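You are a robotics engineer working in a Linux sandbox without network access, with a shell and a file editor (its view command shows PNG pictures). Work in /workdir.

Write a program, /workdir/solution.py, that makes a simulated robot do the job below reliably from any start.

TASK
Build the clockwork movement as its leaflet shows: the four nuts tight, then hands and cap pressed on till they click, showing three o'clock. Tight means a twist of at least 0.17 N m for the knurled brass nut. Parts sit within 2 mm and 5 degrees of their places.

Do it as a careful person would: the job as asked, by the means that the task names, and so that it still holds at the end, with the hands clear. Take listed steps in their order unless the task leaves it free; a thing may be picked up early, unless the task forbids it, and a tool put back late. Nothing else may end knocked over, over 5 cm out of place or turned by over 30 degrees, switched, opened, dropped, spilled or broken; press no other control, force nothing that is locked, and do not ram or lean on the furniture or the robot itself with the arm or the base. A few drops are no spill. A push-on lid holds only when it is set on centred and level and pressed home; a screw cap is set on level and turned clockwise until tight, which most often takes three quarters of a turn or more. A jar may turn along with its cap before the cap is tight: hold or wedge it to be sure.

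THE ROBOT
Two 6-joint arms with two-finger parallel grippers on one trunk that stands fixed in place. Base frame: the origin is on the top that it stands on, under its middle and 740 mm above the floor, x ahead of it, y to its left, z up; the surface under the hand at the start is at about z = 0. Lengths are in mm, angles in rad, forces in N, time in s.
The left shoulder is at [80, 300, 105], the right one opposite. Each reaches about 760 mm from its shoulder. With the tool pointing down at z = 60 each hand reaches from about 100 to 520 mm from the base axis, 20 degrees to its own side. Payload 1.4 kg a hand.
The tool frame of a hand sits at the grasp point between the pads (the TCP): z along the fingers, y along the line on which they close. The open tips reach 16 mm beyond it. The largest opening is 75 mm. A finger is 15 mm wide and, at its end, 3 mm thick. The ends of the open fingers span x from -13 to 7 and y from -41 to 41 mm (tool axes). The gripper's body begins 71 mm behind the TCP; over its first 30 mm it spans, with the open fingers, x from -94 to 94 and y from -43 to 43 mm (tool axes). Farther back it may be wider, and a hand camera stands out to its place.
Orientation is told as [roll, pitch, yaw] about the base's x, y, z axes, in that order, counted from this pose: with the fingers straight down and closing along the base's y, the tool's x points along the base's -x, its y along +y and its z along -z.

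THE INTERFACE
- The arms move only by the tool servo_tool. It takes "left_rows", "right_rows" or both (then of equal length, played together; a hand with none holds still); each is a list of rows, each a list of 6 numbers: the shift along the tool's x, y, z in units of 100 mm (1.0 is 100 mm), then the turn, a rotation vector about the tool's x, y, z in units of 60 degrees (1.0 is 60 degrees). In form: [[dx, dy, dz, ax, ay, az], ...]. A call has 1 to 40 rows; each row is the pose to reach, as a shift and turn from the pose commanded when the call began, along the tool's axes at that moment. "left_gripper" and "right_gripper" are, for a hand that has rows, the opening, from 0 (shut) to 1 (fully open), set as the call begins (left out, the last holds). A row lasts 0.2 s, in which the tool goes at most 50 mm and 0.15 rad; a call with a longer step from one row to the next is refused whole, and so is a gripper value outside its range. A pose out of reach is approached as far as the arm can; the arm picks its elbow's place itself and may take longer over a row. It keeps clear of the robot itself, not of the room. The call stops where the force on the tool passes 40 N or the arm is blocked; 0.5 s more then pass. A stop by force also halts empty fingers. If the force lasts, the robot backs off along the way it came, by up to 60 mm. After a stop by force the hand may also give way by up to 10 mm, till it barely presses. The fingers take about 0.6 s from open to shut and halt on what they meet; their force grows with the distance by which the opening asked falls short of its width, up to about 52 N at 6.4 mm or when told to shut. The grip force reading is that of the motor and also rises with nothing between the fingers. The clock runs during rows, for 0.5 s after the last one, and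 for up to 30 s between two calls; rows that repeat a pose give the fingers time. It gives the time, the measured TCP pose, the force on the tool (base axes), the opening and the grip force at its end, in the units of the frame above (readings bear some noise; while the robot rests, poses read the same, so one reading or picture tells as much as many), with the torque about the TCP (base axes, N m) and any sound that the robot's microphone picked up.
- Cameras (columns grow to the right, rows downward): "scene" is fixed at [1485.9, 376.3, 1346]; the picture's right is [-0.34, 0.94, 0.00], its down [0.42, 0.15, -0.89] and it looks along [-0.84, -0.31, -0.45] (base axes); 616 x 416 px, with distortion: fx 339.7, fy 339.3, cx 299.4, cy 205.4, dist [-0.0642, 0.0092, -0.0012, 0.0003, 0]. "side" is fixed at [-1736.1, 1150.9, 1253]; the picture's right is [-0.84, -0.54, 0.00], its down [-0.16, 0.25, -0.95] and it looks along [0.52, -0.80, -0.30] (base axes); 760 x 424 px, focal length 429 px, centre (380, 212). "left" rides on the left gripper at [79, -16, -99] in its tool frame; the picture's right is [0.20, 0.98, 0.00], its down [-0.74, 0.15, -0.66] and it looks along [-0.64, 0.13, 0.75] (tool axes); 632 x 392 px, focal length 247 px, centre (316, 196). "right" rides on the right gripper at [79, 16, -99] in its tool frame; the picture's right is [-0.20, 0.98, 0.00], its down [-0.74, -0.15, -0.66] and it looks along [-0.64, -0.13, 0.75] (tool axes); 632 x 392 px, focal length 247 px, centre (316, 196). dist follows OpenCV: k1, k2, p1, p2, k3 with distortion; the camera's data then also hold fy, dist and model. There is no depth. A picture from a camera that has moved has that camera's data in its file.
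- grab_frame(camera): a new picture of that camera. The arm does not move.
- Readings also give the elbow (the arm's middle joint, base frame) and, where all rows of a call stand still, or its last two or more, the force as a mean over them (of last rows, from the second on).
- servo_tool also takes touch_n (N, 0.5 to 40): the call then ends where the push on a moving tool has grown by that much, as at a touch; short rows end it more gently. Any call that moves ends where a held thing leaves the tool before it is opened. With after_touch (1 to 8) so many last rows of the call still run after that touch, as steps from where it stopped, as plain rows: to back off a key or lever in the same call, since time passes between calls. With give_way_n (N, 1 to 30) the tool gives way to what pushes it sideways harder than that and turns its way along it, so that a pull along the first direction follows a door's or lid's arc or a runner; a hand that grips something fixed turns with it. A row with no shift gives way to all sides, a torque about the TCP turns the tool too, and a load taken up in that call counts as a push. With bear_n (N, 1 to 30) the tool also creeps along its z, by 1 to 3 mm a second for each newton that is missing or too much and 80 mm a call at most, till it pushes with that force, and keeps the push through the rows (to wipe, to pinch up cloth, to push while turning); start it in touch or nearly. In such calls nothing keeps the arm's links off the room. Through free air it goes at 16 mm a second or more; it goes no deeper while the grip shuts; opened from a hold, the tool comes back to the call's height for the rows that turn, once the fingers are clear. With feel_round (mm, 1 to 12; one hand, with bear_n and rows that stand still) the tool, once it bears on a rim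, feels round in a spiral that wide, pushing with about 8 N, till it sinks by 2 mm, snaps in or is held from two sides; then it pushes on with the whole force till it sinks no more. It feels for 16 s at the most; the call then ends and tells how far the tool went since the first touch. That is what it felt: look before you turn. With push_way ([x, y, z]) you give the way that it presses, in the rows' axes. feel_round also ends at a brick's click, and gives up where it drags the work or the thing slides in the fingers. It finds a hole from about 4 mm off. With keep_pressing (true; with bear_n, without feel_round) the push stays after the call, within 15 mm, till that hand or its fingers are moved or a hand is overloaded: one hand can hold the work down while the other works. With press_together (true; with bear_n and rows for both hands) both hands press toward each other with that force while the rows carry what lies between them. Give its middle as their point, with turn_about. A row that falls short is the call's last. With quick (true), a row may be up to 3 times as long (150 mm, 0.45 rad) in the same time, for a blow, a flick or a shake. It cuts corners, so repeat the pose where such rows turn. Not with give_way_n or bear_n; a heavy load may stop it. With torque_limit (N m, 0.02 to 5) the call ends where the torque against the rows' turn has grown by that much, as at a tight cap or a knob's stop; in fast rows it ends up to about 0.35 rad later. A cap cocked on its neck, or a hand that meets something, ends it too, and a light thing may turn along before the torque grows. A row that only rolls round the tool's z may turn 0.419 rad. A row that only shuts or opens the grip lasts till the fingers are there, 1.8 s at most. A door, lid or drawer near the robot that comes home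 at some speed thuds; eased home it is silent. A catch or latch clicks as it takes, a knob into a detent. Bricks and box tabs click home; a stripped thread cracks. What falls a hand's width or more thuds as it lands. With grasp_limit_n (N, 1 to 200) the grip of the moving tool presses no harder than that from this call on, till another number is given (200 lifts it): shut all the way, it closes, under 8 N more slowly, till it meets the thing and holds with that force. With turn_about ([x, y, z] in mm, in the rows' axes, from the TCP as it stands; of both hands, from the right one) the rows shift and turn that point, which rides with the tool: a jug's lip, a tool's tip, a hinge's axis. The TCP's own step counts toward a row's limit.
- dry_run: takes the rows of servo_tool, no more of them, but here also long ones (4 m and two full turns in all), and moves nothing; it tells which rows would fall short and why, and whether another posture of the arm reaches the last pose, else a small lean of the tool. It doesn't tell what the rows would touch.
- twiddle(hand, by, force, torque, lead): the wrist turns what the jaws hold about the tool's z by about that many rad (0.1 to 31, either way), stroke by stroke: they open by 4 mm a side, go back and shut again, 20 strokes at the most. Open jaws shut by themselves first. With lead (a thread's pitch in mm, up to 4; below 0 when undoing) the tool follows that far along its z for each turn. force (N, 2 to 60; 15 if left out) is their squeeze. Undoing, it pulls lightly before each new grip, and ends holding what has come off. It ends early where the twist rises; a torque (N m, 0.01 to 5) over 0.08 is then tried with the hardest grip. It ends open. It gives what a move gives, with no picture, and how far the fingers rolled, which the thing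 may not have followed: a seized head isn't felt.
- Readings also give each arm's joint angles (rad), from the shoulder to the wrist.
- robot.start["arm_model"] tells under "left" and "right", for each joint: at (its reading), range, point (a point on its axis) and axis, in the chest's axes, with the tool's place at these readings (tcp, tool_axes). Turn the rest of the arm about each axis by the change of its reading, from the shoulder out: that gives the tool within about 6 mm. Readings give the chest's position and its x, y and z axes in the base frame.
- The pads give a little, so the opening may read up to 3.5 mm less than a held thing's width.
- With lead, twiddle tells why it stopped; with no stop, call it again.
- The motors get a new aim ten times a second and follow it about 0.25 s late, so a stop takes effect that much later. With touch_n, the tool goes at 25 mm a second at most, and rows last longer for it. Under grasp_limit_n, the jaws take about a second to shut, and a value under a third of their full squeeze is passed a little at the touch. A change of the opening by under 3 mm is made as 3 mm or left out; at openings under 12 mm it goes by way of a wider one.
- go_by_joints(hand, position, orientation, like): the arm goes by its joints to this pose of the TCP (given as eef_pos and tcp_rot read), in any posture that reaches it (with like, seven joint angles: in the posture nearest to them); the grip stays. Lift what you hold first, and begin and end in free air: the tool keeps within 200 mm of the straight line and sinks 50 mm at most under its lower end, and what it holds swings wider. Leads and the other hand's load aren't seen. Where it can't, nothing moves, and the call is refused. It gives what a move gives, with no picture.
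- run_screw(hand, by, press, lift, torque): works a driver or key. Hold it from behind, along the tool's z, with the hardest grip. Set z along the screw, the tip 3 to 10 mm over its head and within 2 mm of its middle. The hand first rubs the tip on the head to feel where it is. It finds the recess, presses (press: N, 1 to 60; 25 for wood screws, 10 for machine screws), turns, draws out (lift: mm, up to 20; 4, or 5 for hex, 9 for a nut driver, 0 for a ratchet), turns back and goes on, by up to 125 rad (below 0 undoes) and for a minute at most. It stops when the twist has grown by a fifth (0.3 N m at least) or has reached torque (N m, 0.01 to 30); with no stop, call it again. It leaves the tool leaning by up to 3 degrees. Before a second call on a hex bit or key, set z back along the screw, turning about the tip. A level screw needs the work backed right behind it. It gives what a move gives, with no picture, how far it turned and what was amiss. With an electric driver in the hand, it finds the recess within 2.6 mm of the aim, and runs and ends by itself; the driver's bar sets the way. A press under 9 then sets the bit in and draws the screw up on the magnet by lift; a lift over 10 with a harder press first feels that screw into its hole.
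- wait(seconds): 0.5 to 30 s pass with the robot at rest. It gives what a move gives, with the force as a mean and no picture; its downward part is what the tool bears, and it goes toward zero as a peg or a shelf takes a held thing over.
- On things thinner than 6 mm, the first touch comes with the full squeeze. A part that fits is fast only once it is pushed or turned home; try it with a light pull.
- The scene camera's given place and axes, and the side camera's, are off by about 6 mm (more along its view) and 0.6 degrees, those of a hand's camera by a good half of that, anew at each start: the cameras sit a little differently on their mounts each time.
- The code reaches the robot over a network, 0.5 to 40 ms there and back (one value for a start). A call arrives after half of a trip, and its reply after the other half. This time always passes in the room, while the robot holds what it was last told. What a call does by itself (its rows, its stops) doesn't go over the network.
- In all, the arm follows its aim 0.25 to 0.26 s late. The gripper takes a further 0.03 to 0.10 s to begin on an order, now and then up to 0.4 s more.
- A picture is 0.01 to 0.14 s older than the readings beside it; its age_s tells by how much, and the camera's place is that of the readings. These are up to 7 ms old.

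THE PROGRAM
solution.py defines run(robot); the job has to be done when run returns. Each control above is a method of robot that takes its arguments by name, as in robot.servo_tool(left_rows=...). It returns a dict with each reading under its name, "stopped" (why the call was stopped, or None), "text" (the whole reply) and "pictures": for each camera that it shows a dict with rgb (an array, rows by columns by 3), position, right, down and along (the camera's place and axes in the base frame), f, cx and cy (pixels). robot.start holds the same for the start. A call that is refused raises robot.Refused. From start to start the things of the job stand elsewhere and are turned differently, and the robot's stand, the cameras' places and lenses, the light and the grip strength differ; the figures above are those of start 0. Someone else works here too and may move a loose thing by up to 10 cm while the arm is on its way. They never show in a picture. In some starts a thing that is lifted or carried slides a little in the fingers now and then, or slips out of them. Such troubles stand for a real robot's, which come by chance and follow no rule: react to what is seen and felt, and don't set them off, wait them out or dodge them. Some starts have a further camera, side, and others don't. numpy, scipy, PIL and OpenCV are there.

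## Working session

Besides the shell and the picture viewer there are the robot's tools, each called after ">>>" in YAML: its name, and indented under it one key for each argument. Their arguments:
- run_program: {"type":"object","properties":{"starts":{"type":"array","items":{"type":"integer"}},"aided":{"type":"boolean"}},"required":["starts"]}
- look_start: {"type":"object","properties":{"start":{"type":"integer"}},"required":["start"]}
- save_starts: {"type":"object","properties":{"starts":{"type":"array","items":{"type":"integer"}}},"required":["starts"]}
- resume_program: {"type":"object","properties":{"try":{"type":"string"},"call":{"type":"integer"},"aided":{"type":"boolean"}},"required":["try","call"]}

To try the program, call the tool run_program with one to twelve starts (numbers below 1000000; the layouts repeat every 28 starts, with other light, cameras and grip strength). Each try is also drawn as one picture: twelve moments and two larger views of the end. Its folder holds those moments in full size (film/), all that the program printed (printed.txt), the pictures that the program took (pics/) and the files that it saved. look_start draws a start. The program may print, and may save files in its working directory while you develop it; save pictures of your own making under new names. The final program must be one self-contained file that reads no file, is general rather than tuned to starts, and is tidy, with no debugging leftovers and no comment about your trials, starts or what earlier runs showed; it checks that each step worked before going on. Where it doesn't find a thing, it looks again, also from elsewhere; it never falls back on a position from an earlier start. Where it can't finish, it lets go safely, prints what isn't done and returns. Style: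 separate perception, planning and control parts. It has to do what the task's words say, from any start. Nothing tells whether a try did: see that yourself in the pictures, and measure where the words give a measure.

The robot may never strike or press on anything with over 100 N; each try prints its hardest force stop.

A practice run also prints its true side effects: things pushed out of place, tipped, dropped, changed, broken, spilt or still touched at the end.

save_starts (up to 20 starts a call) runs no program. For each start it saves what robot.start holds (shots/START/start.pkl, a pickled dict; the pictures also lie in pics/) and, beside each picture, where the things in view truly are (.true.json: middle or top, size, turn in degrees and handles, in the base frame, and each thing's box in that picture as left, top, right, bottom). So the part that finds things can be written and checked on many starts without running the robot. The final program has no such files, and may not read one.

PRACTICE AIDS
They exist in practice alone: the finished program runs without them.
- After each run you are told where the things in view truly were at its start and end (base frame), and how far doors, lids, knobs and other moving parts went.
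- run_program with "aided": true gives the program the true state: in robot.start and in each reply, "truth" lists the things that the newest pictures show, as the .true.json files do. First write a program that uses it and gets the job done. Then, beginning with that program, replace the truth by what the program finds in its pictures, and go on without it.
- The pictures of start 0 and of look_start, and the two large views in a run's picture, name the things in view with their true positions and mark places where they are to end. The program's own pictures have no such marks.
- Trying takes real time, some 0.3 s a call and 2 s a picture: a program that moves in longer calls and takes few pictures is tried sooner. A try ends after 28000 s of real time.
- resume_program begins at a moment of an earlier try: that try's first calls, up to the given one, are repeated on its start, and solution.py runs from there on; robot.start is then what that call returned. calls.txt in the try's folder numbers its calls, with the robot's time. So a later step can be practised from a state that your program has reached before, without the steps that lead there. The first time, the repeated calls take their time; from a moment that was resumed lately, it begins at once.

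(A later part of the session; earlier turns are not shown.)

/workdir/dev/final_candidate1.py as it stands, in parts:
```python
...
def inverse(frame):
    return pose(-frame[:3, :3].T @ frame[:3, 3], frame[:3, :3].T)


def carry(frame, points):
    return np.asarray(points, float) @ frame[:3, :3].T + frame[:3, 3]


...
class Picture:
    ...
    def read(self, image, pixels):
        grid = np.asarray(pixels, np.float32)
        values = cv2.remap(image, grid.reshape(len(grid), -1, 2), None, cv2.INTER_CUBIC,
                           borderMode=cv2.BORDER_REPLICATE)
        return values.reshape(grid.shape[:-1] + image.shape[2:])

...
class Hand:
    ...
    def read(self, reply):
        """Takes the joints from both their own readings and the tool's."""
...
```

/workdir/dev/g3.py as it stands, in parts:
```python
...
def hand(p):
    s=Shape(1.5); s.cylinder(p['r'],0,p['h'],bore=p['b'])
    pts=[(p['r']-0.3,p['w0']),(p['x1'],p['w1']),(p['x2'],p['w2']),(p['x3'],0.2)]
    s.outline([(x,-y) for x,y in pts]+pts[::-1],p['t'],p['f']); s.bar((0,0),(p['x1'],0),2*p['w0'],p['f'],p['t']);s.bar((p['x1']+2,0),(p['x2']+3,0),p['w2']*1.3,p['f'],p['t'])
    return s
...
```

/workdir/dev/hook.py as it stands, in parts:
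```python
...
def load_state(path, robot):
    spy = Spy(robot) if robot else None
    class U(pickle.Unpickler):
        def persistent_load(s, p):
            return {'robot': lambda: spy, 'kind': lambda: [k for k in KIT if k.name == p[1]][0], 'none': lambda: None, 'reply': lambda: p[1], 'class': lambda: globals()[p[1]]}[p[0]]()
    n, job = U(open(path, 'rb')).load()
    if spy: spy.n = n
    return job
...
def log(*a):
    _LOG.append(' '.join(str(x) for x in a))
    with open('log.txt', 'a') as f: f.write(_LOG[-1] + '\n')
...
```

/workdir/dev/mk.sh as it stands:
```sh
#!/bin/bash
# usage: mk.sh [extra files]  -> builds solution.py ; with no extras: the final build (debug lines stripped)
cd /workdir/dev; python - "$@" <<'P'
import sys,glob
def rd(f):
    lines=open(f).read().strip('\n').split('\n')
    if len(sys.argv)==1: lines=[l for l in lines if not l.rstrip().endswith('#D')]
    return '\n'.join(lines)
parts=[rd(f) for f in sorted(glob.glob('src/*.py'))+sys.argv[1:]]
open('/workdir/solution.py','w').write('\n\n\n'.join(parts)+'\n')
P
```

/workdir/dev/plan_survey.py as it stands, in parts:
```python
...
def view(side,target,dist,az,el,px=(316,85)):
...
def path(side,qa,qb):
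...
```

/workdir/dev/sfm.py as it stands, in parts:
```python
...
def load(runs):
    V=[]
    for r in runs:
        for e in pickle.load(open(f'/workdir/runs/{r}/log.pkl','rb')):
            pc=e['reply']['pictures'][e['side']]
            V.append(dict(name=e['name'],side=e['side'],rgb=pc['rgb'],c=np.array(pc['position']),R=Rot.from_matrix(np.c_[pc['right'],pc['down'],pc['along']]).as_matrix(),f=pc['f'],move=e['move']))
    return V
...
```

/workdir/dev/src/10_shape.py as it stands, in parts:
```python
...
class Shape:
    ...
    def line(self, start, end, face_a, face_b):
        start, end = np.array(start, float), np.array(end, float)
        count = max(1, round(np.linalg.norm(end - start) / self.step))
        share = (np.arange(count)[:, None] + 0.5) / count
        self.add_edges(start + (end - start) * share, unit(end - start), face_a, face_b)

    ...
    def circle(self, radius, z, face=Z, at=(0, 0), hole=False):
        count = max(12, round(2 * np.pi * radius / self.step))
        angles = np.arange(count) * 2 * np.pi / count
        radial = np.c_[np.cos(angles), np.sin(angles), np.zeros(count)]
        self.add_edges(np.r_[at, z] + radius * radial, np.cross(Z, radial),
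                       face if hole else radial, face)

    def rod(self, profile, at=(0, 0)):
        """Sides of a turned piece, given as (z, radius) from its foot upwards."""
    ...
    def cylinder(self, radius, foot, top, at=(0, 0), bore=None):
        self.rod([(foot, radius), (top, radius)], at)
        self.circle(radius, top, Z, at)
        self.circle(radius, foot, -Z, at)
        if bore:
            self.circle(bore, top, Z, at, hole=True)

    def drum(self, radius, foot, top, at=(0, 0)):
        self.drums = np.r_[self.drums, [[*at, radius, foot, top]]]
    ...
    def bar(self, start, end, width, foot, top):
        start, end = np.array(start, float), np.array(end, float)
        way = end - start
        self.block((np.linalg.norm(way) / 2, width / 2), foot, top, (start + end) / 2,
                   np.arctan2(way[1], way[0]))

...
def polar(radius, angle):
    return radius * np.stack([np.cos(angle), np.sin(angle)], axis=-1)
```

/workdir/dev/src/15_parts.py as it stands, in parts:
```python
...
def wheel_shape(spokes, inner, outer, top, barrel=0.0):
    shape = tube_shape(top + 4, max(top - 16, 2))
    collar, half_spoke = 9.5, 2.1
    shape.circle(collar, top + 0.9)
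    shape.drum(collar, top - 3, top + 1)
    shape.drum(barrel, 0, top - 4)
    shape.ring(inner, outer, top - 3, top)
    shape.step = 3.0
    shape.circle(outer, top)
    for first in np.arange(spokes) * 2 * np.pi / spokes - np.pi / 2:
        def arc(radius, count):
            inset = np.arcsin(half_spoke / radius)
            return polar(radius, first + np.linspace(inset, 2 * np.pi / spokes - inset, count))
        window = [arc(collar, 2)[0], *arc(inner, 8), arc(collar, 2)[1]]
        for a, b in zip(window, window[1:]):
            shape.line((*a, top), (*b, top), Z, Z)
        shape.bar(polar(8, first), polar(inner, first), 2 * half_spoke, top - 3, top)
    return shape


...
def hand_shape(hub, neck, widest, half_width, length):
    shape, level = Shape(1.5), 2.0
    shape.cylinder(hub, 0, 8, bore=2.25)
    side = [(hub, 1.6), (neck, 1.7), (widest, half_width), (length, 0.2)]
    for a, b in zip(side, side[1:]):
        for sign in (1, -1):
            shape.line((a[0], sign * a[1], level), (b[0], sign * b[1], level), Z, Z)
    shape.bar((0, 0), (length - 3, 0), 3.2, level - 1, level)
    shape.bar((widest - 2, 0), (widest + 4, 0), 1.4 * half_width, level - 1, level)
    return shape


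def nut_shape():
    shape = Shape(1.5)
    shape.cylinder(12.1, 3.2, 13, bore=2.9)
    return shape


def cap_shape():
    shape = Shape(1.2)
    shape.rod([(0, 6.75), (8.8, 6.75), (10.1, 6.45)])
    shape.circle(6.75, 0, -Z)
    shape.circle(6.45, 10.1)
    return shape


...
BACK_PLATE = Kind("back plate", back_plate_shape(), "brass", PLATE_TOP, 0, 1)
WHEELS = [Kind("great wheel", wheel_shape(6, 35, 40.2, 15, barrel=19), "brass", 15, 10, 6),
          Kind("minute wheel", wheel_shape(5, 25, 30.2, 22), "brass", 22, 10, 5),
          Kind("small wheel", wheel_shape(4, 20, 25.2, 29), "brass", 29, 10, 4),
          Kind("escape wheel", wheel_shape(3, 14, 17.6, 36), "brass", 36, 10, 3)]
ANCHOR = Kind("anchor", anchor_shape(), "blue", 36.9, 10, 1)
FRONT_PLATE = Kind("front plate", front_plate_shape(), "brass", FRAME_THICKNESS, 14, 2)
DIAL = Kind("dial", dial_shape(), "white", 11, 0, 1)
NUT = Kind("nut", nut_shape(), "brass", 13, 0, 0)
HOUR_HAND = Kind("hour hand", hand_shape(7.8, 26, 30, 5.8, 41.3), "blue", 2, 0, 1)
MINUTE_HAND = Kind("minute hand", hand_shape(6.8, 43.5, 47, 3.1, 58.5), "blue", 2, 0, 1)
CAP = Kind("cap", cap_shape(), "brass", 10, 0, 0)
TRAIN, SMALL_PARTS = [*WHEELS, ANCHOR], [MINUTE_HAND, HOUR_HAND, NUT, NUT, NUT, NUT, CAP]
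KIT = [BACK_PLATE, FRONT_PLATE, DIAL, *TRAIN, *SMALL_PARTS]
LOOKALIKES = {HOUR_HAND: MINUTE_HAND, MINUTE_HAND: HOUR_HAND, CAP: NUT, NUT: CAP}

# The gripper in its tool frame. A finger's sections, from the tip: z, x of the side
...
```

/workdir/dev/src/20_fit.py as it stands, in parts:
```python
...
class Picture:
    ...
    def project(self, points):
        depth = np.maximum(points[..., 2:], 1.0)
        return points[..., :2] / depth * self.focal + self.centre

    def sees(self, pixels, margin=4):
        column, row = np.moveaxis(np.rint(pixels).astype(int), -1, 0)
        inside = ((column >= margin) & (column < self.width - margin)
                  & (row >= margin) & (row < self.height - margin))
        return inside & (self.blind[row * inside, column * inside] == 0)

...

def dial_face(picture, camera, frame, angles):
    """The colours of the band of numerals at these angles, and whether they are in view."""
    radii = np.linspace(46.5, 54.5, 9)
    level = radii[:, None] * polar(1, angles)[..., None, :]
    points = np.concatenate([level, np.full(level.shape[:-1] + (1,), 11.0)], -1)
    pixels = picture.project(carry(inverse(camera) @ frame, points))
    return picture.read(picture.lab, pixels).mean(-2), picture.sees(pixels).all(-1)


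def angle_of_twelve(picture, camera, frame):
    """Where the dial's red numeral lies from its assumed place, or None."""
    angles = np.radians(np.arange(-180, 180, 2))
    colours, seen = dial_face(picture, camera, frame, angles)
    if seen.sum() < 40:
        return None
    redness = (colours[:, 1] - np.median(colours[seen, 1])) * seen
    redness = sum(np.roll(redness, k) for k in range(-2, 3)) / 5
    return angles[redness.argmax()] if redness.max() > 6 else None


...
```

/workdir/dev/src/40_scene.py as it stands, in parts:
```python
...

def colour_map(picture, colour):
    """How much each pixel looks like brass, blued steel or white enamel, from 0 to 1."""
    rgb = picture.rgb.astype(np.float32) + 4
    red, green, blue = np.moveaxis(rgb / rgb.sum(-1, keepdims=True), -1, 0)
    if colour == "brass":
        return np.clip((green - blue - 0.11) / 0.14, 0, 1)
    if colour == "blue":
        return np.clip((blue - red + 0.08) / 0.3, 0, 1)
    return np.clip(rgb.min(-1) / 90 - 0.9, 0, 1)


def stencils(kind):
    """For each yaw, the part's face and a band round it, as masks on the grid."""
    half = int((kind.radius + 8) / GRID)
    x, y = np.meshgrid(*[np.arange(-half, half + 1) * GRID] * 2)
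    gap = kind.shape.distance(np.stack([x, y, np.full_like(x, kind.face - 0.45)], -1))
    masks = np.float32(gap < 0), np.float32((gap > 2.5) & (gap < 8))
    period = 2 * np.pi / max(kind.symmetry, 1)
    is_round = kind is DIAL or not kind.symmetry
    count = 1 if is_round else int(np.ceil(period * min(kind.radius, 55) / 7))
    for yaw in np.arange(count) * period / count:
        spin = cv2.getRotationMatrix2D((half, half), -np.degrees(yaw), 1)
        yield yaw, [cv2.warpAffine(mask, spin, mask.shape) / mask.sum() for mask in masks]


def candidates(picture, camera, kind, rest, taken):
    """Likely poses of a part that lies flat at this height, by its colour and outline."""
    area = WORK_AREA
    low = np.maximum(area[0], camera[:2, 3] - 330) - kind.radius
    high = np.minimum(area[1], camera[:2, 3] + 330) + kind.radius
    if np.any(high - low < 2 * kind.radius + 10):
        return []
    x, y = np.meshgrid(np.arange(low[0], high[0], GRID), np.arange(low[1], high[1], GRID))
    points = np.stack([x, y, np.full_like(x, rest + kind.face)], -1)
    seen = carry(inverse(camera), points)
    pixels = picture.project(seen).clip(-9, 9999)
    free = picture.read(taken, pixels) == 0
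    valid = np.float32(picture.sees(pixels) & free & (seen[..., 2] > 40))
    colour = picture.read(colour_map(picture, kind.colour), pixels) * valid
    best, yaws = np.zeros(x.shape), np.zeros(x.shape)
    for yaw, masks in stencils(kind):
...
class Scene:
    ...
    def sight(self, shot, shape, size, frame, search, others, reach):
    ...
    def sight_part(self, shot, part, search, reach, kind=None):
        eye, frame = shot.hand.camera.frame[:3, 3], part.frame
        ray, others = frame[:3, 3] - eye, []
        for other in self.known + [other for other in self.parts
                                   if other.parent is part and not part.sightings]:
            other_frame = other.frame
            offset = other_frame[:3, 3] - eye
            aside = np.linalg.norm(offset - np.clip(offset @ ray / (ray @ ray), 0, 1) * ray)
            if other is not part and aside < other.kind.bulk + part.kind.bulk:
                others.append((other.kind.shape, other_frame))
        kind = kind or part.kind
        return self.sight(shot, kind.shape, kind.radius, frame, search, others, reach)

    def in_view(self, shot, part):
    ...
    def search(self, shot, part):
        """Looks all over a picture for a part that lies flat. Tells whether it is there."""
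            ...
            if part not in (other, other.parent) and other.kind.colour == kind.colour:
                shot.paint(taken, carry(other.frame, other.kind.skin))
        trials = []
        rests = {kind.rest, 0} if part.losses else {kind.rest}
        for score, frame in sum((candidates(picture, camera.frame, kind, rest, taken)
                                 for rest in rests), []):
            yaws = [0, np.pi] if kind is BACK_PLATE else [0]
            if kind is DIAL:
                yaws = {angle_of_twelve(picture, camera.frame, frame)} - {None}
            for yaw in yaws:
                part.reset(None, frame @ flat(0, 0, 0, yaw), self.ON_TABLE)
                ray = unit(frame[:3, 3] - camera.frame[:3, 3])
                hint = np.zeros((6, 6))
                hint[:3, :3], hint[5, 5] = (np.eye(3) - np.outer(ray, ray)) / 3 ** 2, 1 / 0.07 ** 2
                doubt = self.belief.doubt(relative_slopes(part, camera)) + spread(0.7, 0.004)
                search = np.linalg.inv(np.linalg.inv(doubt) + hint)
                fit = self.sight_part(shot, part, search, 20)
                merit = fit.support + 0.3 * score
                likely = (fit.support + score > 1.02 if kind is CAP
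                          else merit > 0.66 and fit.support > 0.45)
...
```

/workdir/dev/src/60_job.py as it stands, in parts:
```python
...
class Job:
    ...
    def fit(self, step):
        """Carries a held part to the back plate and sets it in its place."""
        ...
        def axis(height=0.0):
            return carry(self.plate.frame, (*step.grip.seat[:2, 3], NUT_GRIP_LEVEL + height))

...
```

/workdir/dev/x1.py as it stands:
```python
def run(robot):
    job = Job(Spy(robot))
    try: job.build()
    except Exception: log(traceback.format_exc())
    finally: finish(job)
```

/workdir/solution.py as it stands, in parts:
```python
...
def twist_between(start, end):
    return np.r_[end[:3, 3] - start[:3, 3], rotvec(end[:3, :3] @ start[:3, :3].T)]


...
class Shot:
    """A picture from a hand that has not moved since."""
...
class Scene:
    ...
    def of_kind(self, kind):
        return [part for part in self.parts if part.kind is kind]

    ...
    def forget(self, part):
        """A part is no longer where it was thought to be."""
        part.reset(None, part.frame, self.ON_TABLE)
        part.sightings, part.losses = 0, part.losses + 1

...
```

View /tmp/a.png

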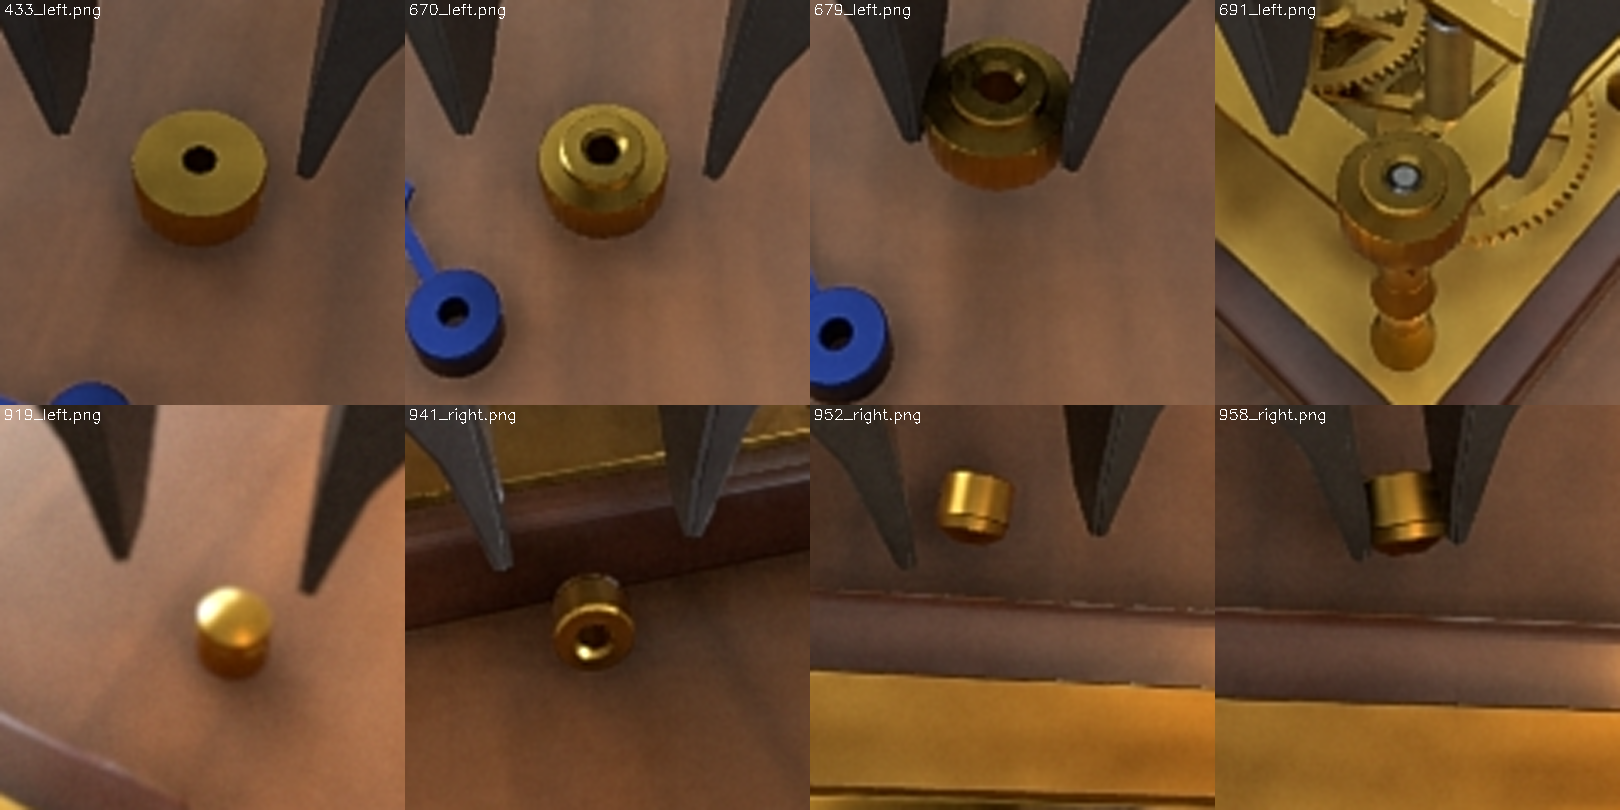

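```bash
cd /workdir/runs; python - <<'P'
import glob,re,pickle,os
tot=0
for f in sorted(glob.glob('0*/log.txt')):
    L=open(f).read().split('\n')
    for i,l in enumerate(L):
        if l.startswith('MISHAP') and 'left the tool' in l and 'DROP' not in L[i-1]:
            before=[x.strip() for x in L[max(0,i-8):i] if 'true:' in x][-1:]
            after=[x.strip() for x in L[i:i+25] if 'true:' in x][:1]
            n=int(l.split()[1]); z=''
            p=os.path.dirname(f)+'/calls.pkl'
            if os.path.exists(p):
                c={k[0]:k for k in pickle.load(open(p,'rb'))}
                if n in c:
                    side='left' if 'left_rows' in c[n][2] else 'right'
                    z=(len(c[n][2][side+'_rows']),[round(v) for v in c[n][3][side+'_eef_pos']],c[n][3].get('heard'))
            print(f[:12],' '.join(l.split()[2:4]),re.search(r'row \d+',l).group(),z,'|',(after or [''])[0][6:60])
P
```

```text
027_start203 small wheel row 8 (9, [305, 282, 88], None) | smallwh [307, 281, 37, -111, 0]
028_start206 anchor stopped row 8 (9, [414, 243, 93], None) | steelan [405, 243, 37, -90, 0]
028_start208 nut stopped row 8 (21, [456, 113, 112], None) | brassnu [460, 110, 89, 0, 0]
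028_start210 nut stopped row 17 (17, [224, 43, 127], 'thud') | brassnu [202, -19, 7, 0, 0]
028_start213 nut stopped row 6 (18, [94, -64, 141], None) | brassnu [98, -66, 7, 0, 0]
030_start217 small wheel row 7 (10, [303, 157, 148], None) | smallwh [305, 217, 26, -105, 35]
030_start219 escape wheel row 9 (9, [381, 314, 93], None) | escapwh [385, 312, 37, -83, 0]
030_start219 escape wheel row 5 (28, [400, 287, 121], None) | escapwh [393, 306, 37, -86, 0]
031_start228 escape wheel row 9 (17, [370, 211, 166], None) | escapwh [358, 229, 16, -32, 68]
034_start234 great wheel row 6 (8, [242, 94, 127], None) | greatwh [245, 99, 50, 169, 0]
034_start235 minute wheel row 6 (24, [340, 160, 203], None) | minutwh [336, 216, 26, 73, 113]
034_start235 escape wheel row 5 (12, [430, 298, 128], None) | escapwh [405, 306, 26, -75, 68] steelan [420, 263, 37,
035_start227 nut stopped row 9 (24, [286, -36, 101], None) | brassnu [232, -101, 7, 0, 180] hourha [266, -85, 5, -5
035_start228 escape wheel row 5 (17, [378, 325, 128], None) | escapwh [362, 350, 26, -71, 68]
035_start228 escape wheel row 4 (29, [346, 336, 142], None) | escapwh [332, 335, 26, -70, 68]
035_start242 great wheel row 5 (14, [260, 260, 132], None) | greatwh [245, 297, 39, -105, 8]
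035_start242 front plate row 24 (26, [229, -367, 256], 'thud') | frontpl [-111, -721, -733, -153, 180]
035_start244 front plate row 6 (6, [338, 99, 159], None) | frontpl [341, 105, 85, -85, 0]
035_start247 cap stopped row 7 (15, [332, -10, 122], None) | brassca [396, -24, 7, 165, 87]
```

```bash
cd /workdir/runs; python - <<'P'
import glob,re,collections,numpy as np
S=collections.defaultdict(list)
for f in sorted(glob.glob('03[015]*/log.txt')):
    kind=None;held=False
    for l in open(f):
        m=re.match(r'^([a-z ]+?) (left|right) ',l)
        if m and not l.startswith(' '): kind=m.group(1); held=False
        if l.strip().startswith('width'): held=True
        if held and l.strip().startswith('travel'):
            v=re.search(r'\[\s*(\S+)\s+(\S+)\s+(\S+) \|',l); S[kind].append([float(x) for x in v.groups()]); held=False
for k,v in S.items():
    v=np.array(v); print('%-14s n=%d'%(k,len(v)),'z pct',np.percentile(v[:,2],[0,10,50,90,100]).round(1),'xy max',np.abs(v[:,:2]).max(0))
P
grep -h -A4 "^front plate" 035_start24[45]/log.txt | head -0; python - <<'P'
import pickle
for r,ns in (('035_start244',range(189,198)),('035_start245',range(167,175))):
    c={k[0]:k for k in pickle.load(open('/workdir/runs/%s/calls.pkl'%r,'rb'))}
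    for n in ns:
        k=c[n]; print(r[-3:],n,k[1],len(k[2].get('right_rows',[])),k[3].get('right_eef_pos'),k[3].get('right_contact_force'),k[3].get('right_width'))
P
```

```text
great wheel    n=37 z pct [-6.5 -4.4 -3.4 -1.2  9.9] xy max [4.2 7.5]
minute wheel   n=36 z pct [-7.  -5.8 -3.1  0.3  4.8] xy max [3.8 7.8]
small wheel    n=35 z pct [-4.4 -3.3 -2.1  0.2  2.2] xy max [3.  4.2]
escape wheel   n=35 z pct [-4.2 -2.1 -0.1  2.1  4.6] xy max [3.7 4.2]
anchor         n=34 z pct [-8.1 -3.4 -0.6  2.5  3.6] xy max [1.8 5.8]
front plate    n=35 z pct [-22.8 -18.6 -10.6  -9.   -6.8] xy max [7.7 5.5]
nut            n=124 z pct [-16.4  -5.2  -1.    1.8   5.2] xy max [6.3 3.3]
dial           n=28 z pct [-9.5 -5.7 -1.1  1.6  2.9] xy max [6.7 2.7]
hour hand      n=30 z pct [-10.3  -3.5  -0.6   1.5   3.4] xy max [2.1 2.2]
minute hand    n=35 z pct [-4.2 -2.1  0.2  1.7  2.4] xy max [2.2 3. ]
cap            n=26 z pct [-2.4 -1.1  1.   2.2  3.5] xy max [4.4 3.4]
244 189 servo_tool 3 [391.0, -261.0, 32.2] [-1.1, 0.0, 1.3] 19.8
244 190 servo_tool 8 [380.1, -261.7, 42.3] [0.1, 0.7, -4.0] 19.1
244 191 grab_frame 0 None None None
244 192 dry_run 21 None None None
244 193 servo_tool 20 [337.4, 97.3, 134.0] [1.5, 1.7, -3.5] 18.9
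244 194 grab_frame 0 None None None
244 195 servo_tool 6 [334.3, 94.9, 149.2] [0.5, 0.8, -2.3] 18.9
244 196 servo_tool 6 [338.2, 98.8, 159.0] [-1.0, 1.2, -1.0] 0.0
244 197 servo_tool 3 [337.6, 98.1, 158.2] [-0.1, 0.2, 0.3] 0.0
245 167 servo_tool 3 [406.1, -263.9, 32.0] [1.0, -0.3, 2.3] 19.9
245 168 servo_tool 8 [396.9, -264.1, 42.9] [-0.7, 0.3, -4.4] 19.9
245 169 grab_frame 0 None None None
245 170 dry_run 19 None None None
245 171 servo_tool 20 [272.6, 92.1, 141.4] [0.6, 0.4, -1.3] 19.1
245 172 grab_frame 0 None None None
245 173 servo_tool 13 [276.2, 101.6, 142.2] [-3.1, -1.7, -2.1] 19.1
245 174 servo_tool 6 [276.9, 98.1, 140.3] [0.7, 0.1, -3.4] 19.1
```

```bash
cd /workdir/dev; cp -r src src_old6; cat > ed.py <<'P'
def sub(f,a,b,n=1):
    f='/workdir/dev/src/'+f
    s=open(f).read(); assert s.count(a)==n,(f,a,s.count(a)); open(f,'w').write(s.replace(a,b))
def cut(f,a,b,new):
    """replace from the start of a up to (not including) b"""
    f='/workdir/dev/src/'+f
    s=open(f).read(); assert s.count(a)==1,(f,a,s.count(a)); i=s.index(a); j=s.index(b,i) if b else len(s)
    open(f,'w').write(s[:i]+new+s[j:])
P
python - <<'P'
exec(open('ed.py').read())
# ---- shapes: undersides
sub('10_shape.py','''            self.circle(bore, top, Z, at, hole=True)
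''','''            self.circle(bore, top, Z, at, hole=True)
            self.circle(bore + 1.4, foot, -Z, at, hole=True)
''')
sub('15_parts.py','''    shape.circle(outer, top)
    for first''','''    shape.circle(outer, top)
    shape.circle(outer, top - 3, -Z, hole=True)
    if barrel:
        shape.circle(barrel, 0, -Z, hole=True)
    for first''')
sub('15_parts.py','''            shape.line((*a, top), (*b, top), Z, Z)
        shape.bar(polar(8''','''            shape.line((*a, top), (*b, top), Z, Z)
            shape.line((*a, top - 3), (*b, top - 3), -Z, -Z)
        shape.bar(polar(8''')
sub('15_parts.py','(b[0], sign * b[1], level), Z, Z)','(b[0], sign * b[1], level), Z, -Z)')
sub('15_parts.py','''    shape.cylinder(12.1, 3.2, 13, bore=2.9)
''','''    shape.cylinder(12.1, 3.2, 13, bore=2.9)
    shape.cylinder(7.9, 0, 3.2, bore=2.9)
''')
sub('15_parts.py','''    shape.rod([(0, 6.75), (8.8, 6.75), (10.1, 6.45)])
    shape.circle(6.75, 0, -Z)
''','''    shape.rod([(0, 6.75), (8.8, 6.75), (10.1, 6.45), (11.4, 4.0), (12.1, 0.5)])
    shape.circle(6.75, 0, -Z)
    shape.circle(3.7, 0, -Z, hole=True)
''')
sub('15_parts.py','''LOOKALIKES =''','''CLOCK_HANDS = [HOUR_HAND, MINUTE_HAND]
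LOOKALIKES =''')
sub('15_parts.py','''TRAIN, SMALL_PARTS = [*WHEELS, ANCHOR], [MINUTE_HAND, HOUR_HAND, NUT, NUT, NUT, NUT, CAP]
KIT = [BACK_PLATE, FRONT_PLATE, DIAL, *TRAIN, *SMALL_PARTS]
CLOCK_HANDS = [HOUR_HAND, MINUTE_HAND]
''','''TRAIN, CLOCK_HANDS = [*WHEELS, ANCHOR], [MINUTE_HAND, HOUR_HAND]
SMALL_PARTS = [*CLOCK_HANDS, NUT, NUT, NUT, NUT, CAP]
KIT = [BACK_PLATE, FRONT_PLATE, DIAL, *TRAIN, *SMALL_PARTS]
''')
# ---- pointer colour
cut('20_fit.py','def dial_face','def angle_of_twelve','''def colour_map(picture, colour):
    """How much each pixel looks like brass, blued steel or white enamel, from 0 to 1."""
    rgb = picture.rgb.astype(np.float32) + 4
    red, green, blue = np.moveaxis(rgb / rgb.sum(-1, keepdims=True), -1, 0)
    if colour == "brass":
        return np.clip((green - blue - 0.11) / 0.14, 0, 1)
    if colour == "blue":
        return np.clip((blue - red + 0.08) / 0.3, 0, 1)
    return np.clip(rgb.min(-1) / 90 - 0.9, 0, 1)


def rays(picture, camera, frame, angles, radii, height):
    """The pixels of points at these angles and radii round a part's axis."""
    level = radii[:, None] * polar(1, angles)[..., None, :]
    points = np.concatenate([level, np.full(level.shape[:-1] + (1,), height)], -1)
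    return picture.project(carry(inverse(camera) @ frame, points)).clip(-9, 9999)


def pointer_colour(picture, camera, frame, kind, angles):
    """For a clock hand turned by each angle: the shares of its pointer that are blue and in view."""
    pixels = rays(picture, camera, frame, angles, np.linspace(12, kind.radius - 6, 14), kind.face)
    seen = picture.sees(pixels)
    return (picture.read(colour_map(picture, "blue"), pixels) * seen).mean(-1), seen.mean(-1)


def angle_of_pointer(picture, camera, frame, kind):
    """Where a clock hand points from its assumed way, or None."""
    angles = np.radians(np.arange(-180, 180, 2))
    blue, _ = pointer_colour(picture, camera, frame, kind, angles)
    return angles[blue.argmax()] if blue.max() > 0.2 else None


def lacks_pointer(picture, camera, frame, kind):
    blue, seen = pointer_colour(picture, camera, frame, kind, np.radians([-3, 0, 3]))
    return seen.min() > 0.3 and (blue / seen).max() < 0.15


def dial_face(picture, camera, frame, angles):
    """The colours of the band of numerals at these angles, and whether they are in view."""
    pixels = rays(picture, camera, frame, angles, np.linspace(46.5, 54.5, 9), DIAL.face)
    return picture.read(picture.lab, pixels).mean(-2), picture.sees(pixels).all(-1)


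''')
cut('40_scene.py','def colour_map','def stencils','')
sub('40_scene.py','''        return self.sight(shot, kind.shape, kind.radius, frame, search, others, reach)
''','''        fit = self.sight(shot, kind.shape, kind.radius, frame, search, others, reach)
        if kind in CLOCK_HANDS and lacks_pointer(shot.picture, shot.hand.camera.frame,
                                                 fit.frame, kind):
            fit.support = 0.0
        return fit
''')
sub('40_scene.py','''                yaws = {angle_of_twelve(picture, camera.frame, frame)} - {None}
''','''                yaws = {angle_of_twelve(picture, camera.frame, frame)} - {None}
            if kind in CLOCK_HANDS:
                yaws = {0, angle_of_pointer(picture, camera.frame, frame, kind)} - {None}
''')
P
grep -n "search" t2*.py t3*.py | head; ls ../runs/035_start243/pre* | head -20 | xargs -n1 basename | tr '\n' ' '
```

```text
t2.py:8:    def look(sh,k,searching):
t2.py:14:            if not p.sightings and p.kind in searching:
t2.py:15:                ok=S.search(sh,p)
t21.py:7:def sp(shot, part, search, reach, kind=None):
t21.py:8:    f = old(shot, part, search, reach, kind); print((kind or part.kind).name, part.frame[:3, 3].round(), f.frame[:3,3].round(), round(f.support, 2), f.count); return f
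t21.py:11:sc.search(shot, cap)
t30.py:5:    m=re.search(r'fall short[^0-9]*([0-9, ]+)',text)
t31.py:8:    m=re.search(r'fall short[^0-9]*([0-9, ]+)',text)
t35.py:13:    search_tumbled(views,job.scene,part)
pre003.pkl pre005.pkl pre007.pkl pre009.pkl pre013.pkl pre015.pkl pre017.pkl pre019.pkl pre021.pkl pre023.pkl pre980.pkl pre984.pkl pre993.pkl 
```

```bash
cd /workdir/dev; diff -rq src src_old6; cat > t36.py <<'P'
# survey pictures again: how the small parts are found with the new models
exec(open('/workdir/solution.py').read())
import re,sys,os,collections
S=collections.defaultdict(list)
def shot_of(job,raw):
    side=raw.split('_')[-1][:-4]; hand=[h for h in job.hands if h.side==side][0]
    j=json.load(open(glob.glob(os.path.dirname(raw)+'/pics/003_left.json' if side=='left' else os.path.dirname(raw)+'/pics/013_right.json')[0]))
    d={k:j[k] for k in j if k in ('f','cx','cy','fy','dist')}; d['rgb']=cv2.imread(raw)[...,::-1]
    return Shot(hand,d)
import json
if __name__=='__main__':
  for run in sorted(glob.glob('/workdir/runs/'+sys.argv[1])):
    last=load_state(sorted(glob.glob(run+'/ck_s0.pkl'))[0],None)
    out=[]
    for n in (15,17,19,21,23):
        raw=glob.glob(run+'/raw%03d_right.png'%n)
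        if not raw: continue
        for kind in CLOCK_HANDS:
            job=load_state(run+'/pre%03d.pkl'%n,None); shot=shot_of(job,raw[0])
            part=job.scene.of_kind(kind)[0]; ref=last.scene.of_kind(kind)[0].frame
            job.scene.forget(part); part.losses=0
            if job.scene.search(shot,part):
                t=twist_between(ref,part.frame); b,s=pointer_colour(shot.picture,shot.hand.camera.frame,part.frame,kind,np.radians([-3,0,3]))
                bad=np.linalg.norm(t[:2])>15 or abs(t[5])>0.15
                out.append('%s%.2f'%(kind.name[0].upper()+'!%.0f,%.0f!'%(np.linalg.norm(t[:2]),np.degrees(t[5])) if bad else kind.name[0],(b/np.maximum(s,.01)).max()))
            else: out.append('-')
    print(run[-12:],*out)
P
./mk.sh hook.py x1.py; ls ../runs/035_start243/pics | head -12 | tr '\n' ' '; cat ../runs/035_start243/pics/003_left.json | head -c 400; (python t36.py '035*' > /tmp/o1 2>&1 &  python t36.py '031*' > /tmp/o2 2>&1; wait); cat /tmp/o1 /tmp/o2
```

```text
Files src/10_shape.py and src_old6/10_shape.py differ
Files src/15_parts.py and src_old6/15_parts.py differ
Files src/20_fit.py and src_old6/20_fit.py differ
Files src/40_scene.py and src_old6/40_scene.py differ
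000_left.json 000_left.png 000_right.json 000_right.png 000_scene.json 000_scene.png 000_side.json 000_side.png 003_left.json 003_left.png 006_left.json 006_left.png {"position": [124.1, 226.3, 263.5], "right": [-0.0337, 0.9824, -0.1838], "down": [0.6523, 0.1609, 0.7406], "along": [0.7572, -0.095, -0.6463], "f": 246.9, "cx": 316.0, "cy": 196.0, "age_s": 0.027}Traceback (most recent call last):
  File "/workdir/dev/t36.py", line 19, in <module>
    job=load_state(run+'/pre%03d.pkl'%n,None); shot=shot_of(job,raw[0])
                                                    ~~~~~~~^^^^^^^^^^^^
  File "/workdir/dev/t36.py", line 7, in shot_of
    j=json.load(open(glob.glob(os.path.dirname(raw)+'/pics/003_left.json' if side=='left' else os.path.dirname(raw)+'/pics/013_right.json')[0]))
                     ~~~~~~~~~~~~~~~~~~~~~~~~~~~~~~~~~~~~~~~~~~~~~~~~~~~~~~~~~~~~~~~~~~~~~~~~~~~~~~~~~~~~~~~~~~~~~~~~~~~~~~~~~~~~~~~~~~~~~~^^^
IndexError: list index out of range
Traceback (most recent call last):
  File "/workdir/dev/t36.py", line 19, in <module>
    job=load_state(run+'/pre%03d.pkl'%n,None); shot=shot_of(job,raw[0])
                                                    ~~~~~~~^^^^^^^^^^^^
  File "/workdir/dev/t36.py", line 7, in shot_of
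    j=json.load(open(glob.glob(os.path.dirname(raw)+'/pics/003_left.json' if side=='left' else os.path.dirname(raw)+'/pics/013_right.json')[0]))
                     ~~~~~~~~~~~~~~~~~~~~~~~~~~~~~~~~~~~~~~~~~~~~~~~~~~~~~~~~~~~~~~~~~~~~~~~~~~~~~~~~~~~~~~~~~~~~~~~~~~~~~~~~~~~~~~~~~~~~~~^^^
IndexError: list index out of range
```

```bash
cd /workdir/dev; wc -l src/*; cat mk.sh; cat ed.py; cat src/00_head*
```

```text
    92 src/00_head.py
   142 src/10_shape.py
   214 src/15_parts.py
   260 src/20_fit.py
    84 src/30_arm.py
   158 src/35_world.py
   235 src/40_scene.py
   102 src/42_fallen.py
   394 src/45_plan.py
   220 src/50_hand.py
   497 src/60_job.py
  2398 total
#!/bin/bash
# usage: mk.sh [extra files]  -> builds solution.py ; with no extras: the final build (debug lines stripped)
cd /workdir/dev; python - "$@" <<'P'
import sys,glob
def rd(f):
    lines=open(f).read().strip('\n').split('\n')
    if len(sys.argv)==1: lines=[l for l in lines if not l.rstrip().endswith('#D')]
    return '\n'.join(lines)
parts=[rd(f) for f in sorted(glob.glob('src/*.py'))+sys.argv[1:]]
open('/workdir/solution.py','w').write('\n\n\n'.join(parts)+'\n')
P
def sub(f,a,b,n=1):
    f='/workdir/dev/src/'+f
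    s=open(f).read(); assert s.count(a)==n,(f,a,s.count(a)); open(f,'w').write(s.replace(a,b))
def cut(f,a,b,new):
    """replace from the start of a up to (not including) b"""
    f='/workdir/dev/src/'+f
    s=open(f).read(); assert s.count(a)==1,(f,a,s.count(a)); i=s.index(a); j=s.index(b,i) if b else len(s)
    open(f,'w').write(s[:i]+new+s[j:])
"""Builds the clockwork movement with two soft arms and their hand cameras.

Perception fits edge models of the parts to the hand cameras' pictures and, from the
same fits, learns how far each arm truly is from its readings. Planning picks grips
and paths that the arms can reach. Control moves in closed loop and seats each part
by feel. Lengths are in mm, angles in rad, forces in N; poses are 4 x 4 matrices.
"""
from collections import Counter
from contextlib import suppress
from dataclasses import dataclass, field, replace
from functools import lru_cache
from itertools import islice

import cv2
import numpy as np
from scipy.spatial import ConvexHull
from scipy.spatial.transform import Rotation

# =============================================================================
# Geometry
# =============================================================================

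X, Y, Z = np.eye(3)
TOOL_DOWN = np.diag([-1.0, 1.0, -1.0])


def unit(v):
    return v / np.maximum(np.linalg.norm(v, axis=-1, keepdims=True), 1e-12)


def skew(v):
    return np.array([[0, -v[2], v[1]], [v[2], 0, -v[0]], [-v[1], v[0], 0]])


def turn(rotvec):
    angle = np.linalg.norm(rotvec)
    k = skew(rotvec / max(angle, 1e-12))
    return np.eye(3) + np.sin(angle) * k + (1 - np.cos(angle)) * k @ k


def rotvec(matrix):
    return cv2.Rodrigues(np.ascontiguousarray(matrix))[0].ravel()


def wrap(angle, period=2 * np.pi):
    return (angle + period / 2) % period - period / 2


def pose(position=(0, 0, 0), rotation=np.eye(3)):
    result = np.eye(4)
    result[:3, :3], result[:3, 3] = rotation, position
    return result


def flat(x, y, z, yaw=0.0):
    return pose((x, y, z), turn(Z * yaw))


def inverse(frame):
    return pose(-frame[:3, :3].T @ frame[:3, 3], frame[:3, :3].T)


def carry(frame, points):
    return np.asarray(points, float) @ frame[:3, :3].T + frame[:3, 3]


def nudged(frame, twist):
    """The pose shifted by twist[:3] and turned about its own origin by twist[3:]."""
    return pose(frame[:3, 3] + twist[:3], turn(twist[3:]) @ frame[:3, :3])


def shifted(frame, shift):
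    return pose(frame[:3, 3] + shift, frame[:3, :3])


def twist_between(start, end):
    return np.r_[end[:3, 3] - start[:3, 3], rotvec(end[:3, :3] @ start[:3, :3].T)]


def yaw_of(frame):
    return np.arctan2(frame[1, 0] - frame[0, 1], frame[0, 0] + frame[1, 1])


def tilt_of(frame):
    return np.arccos(np.clip(frame[..., 2, 2], -1, 1))


def spread(shift, angle):
    """Covariance of a twist from its standard deviations (one or three of each)."""
    return np.diag(np.r_[np.broadcast_to(shift, 3), np.broadcast_to(angle, 3)] ** 2)
```

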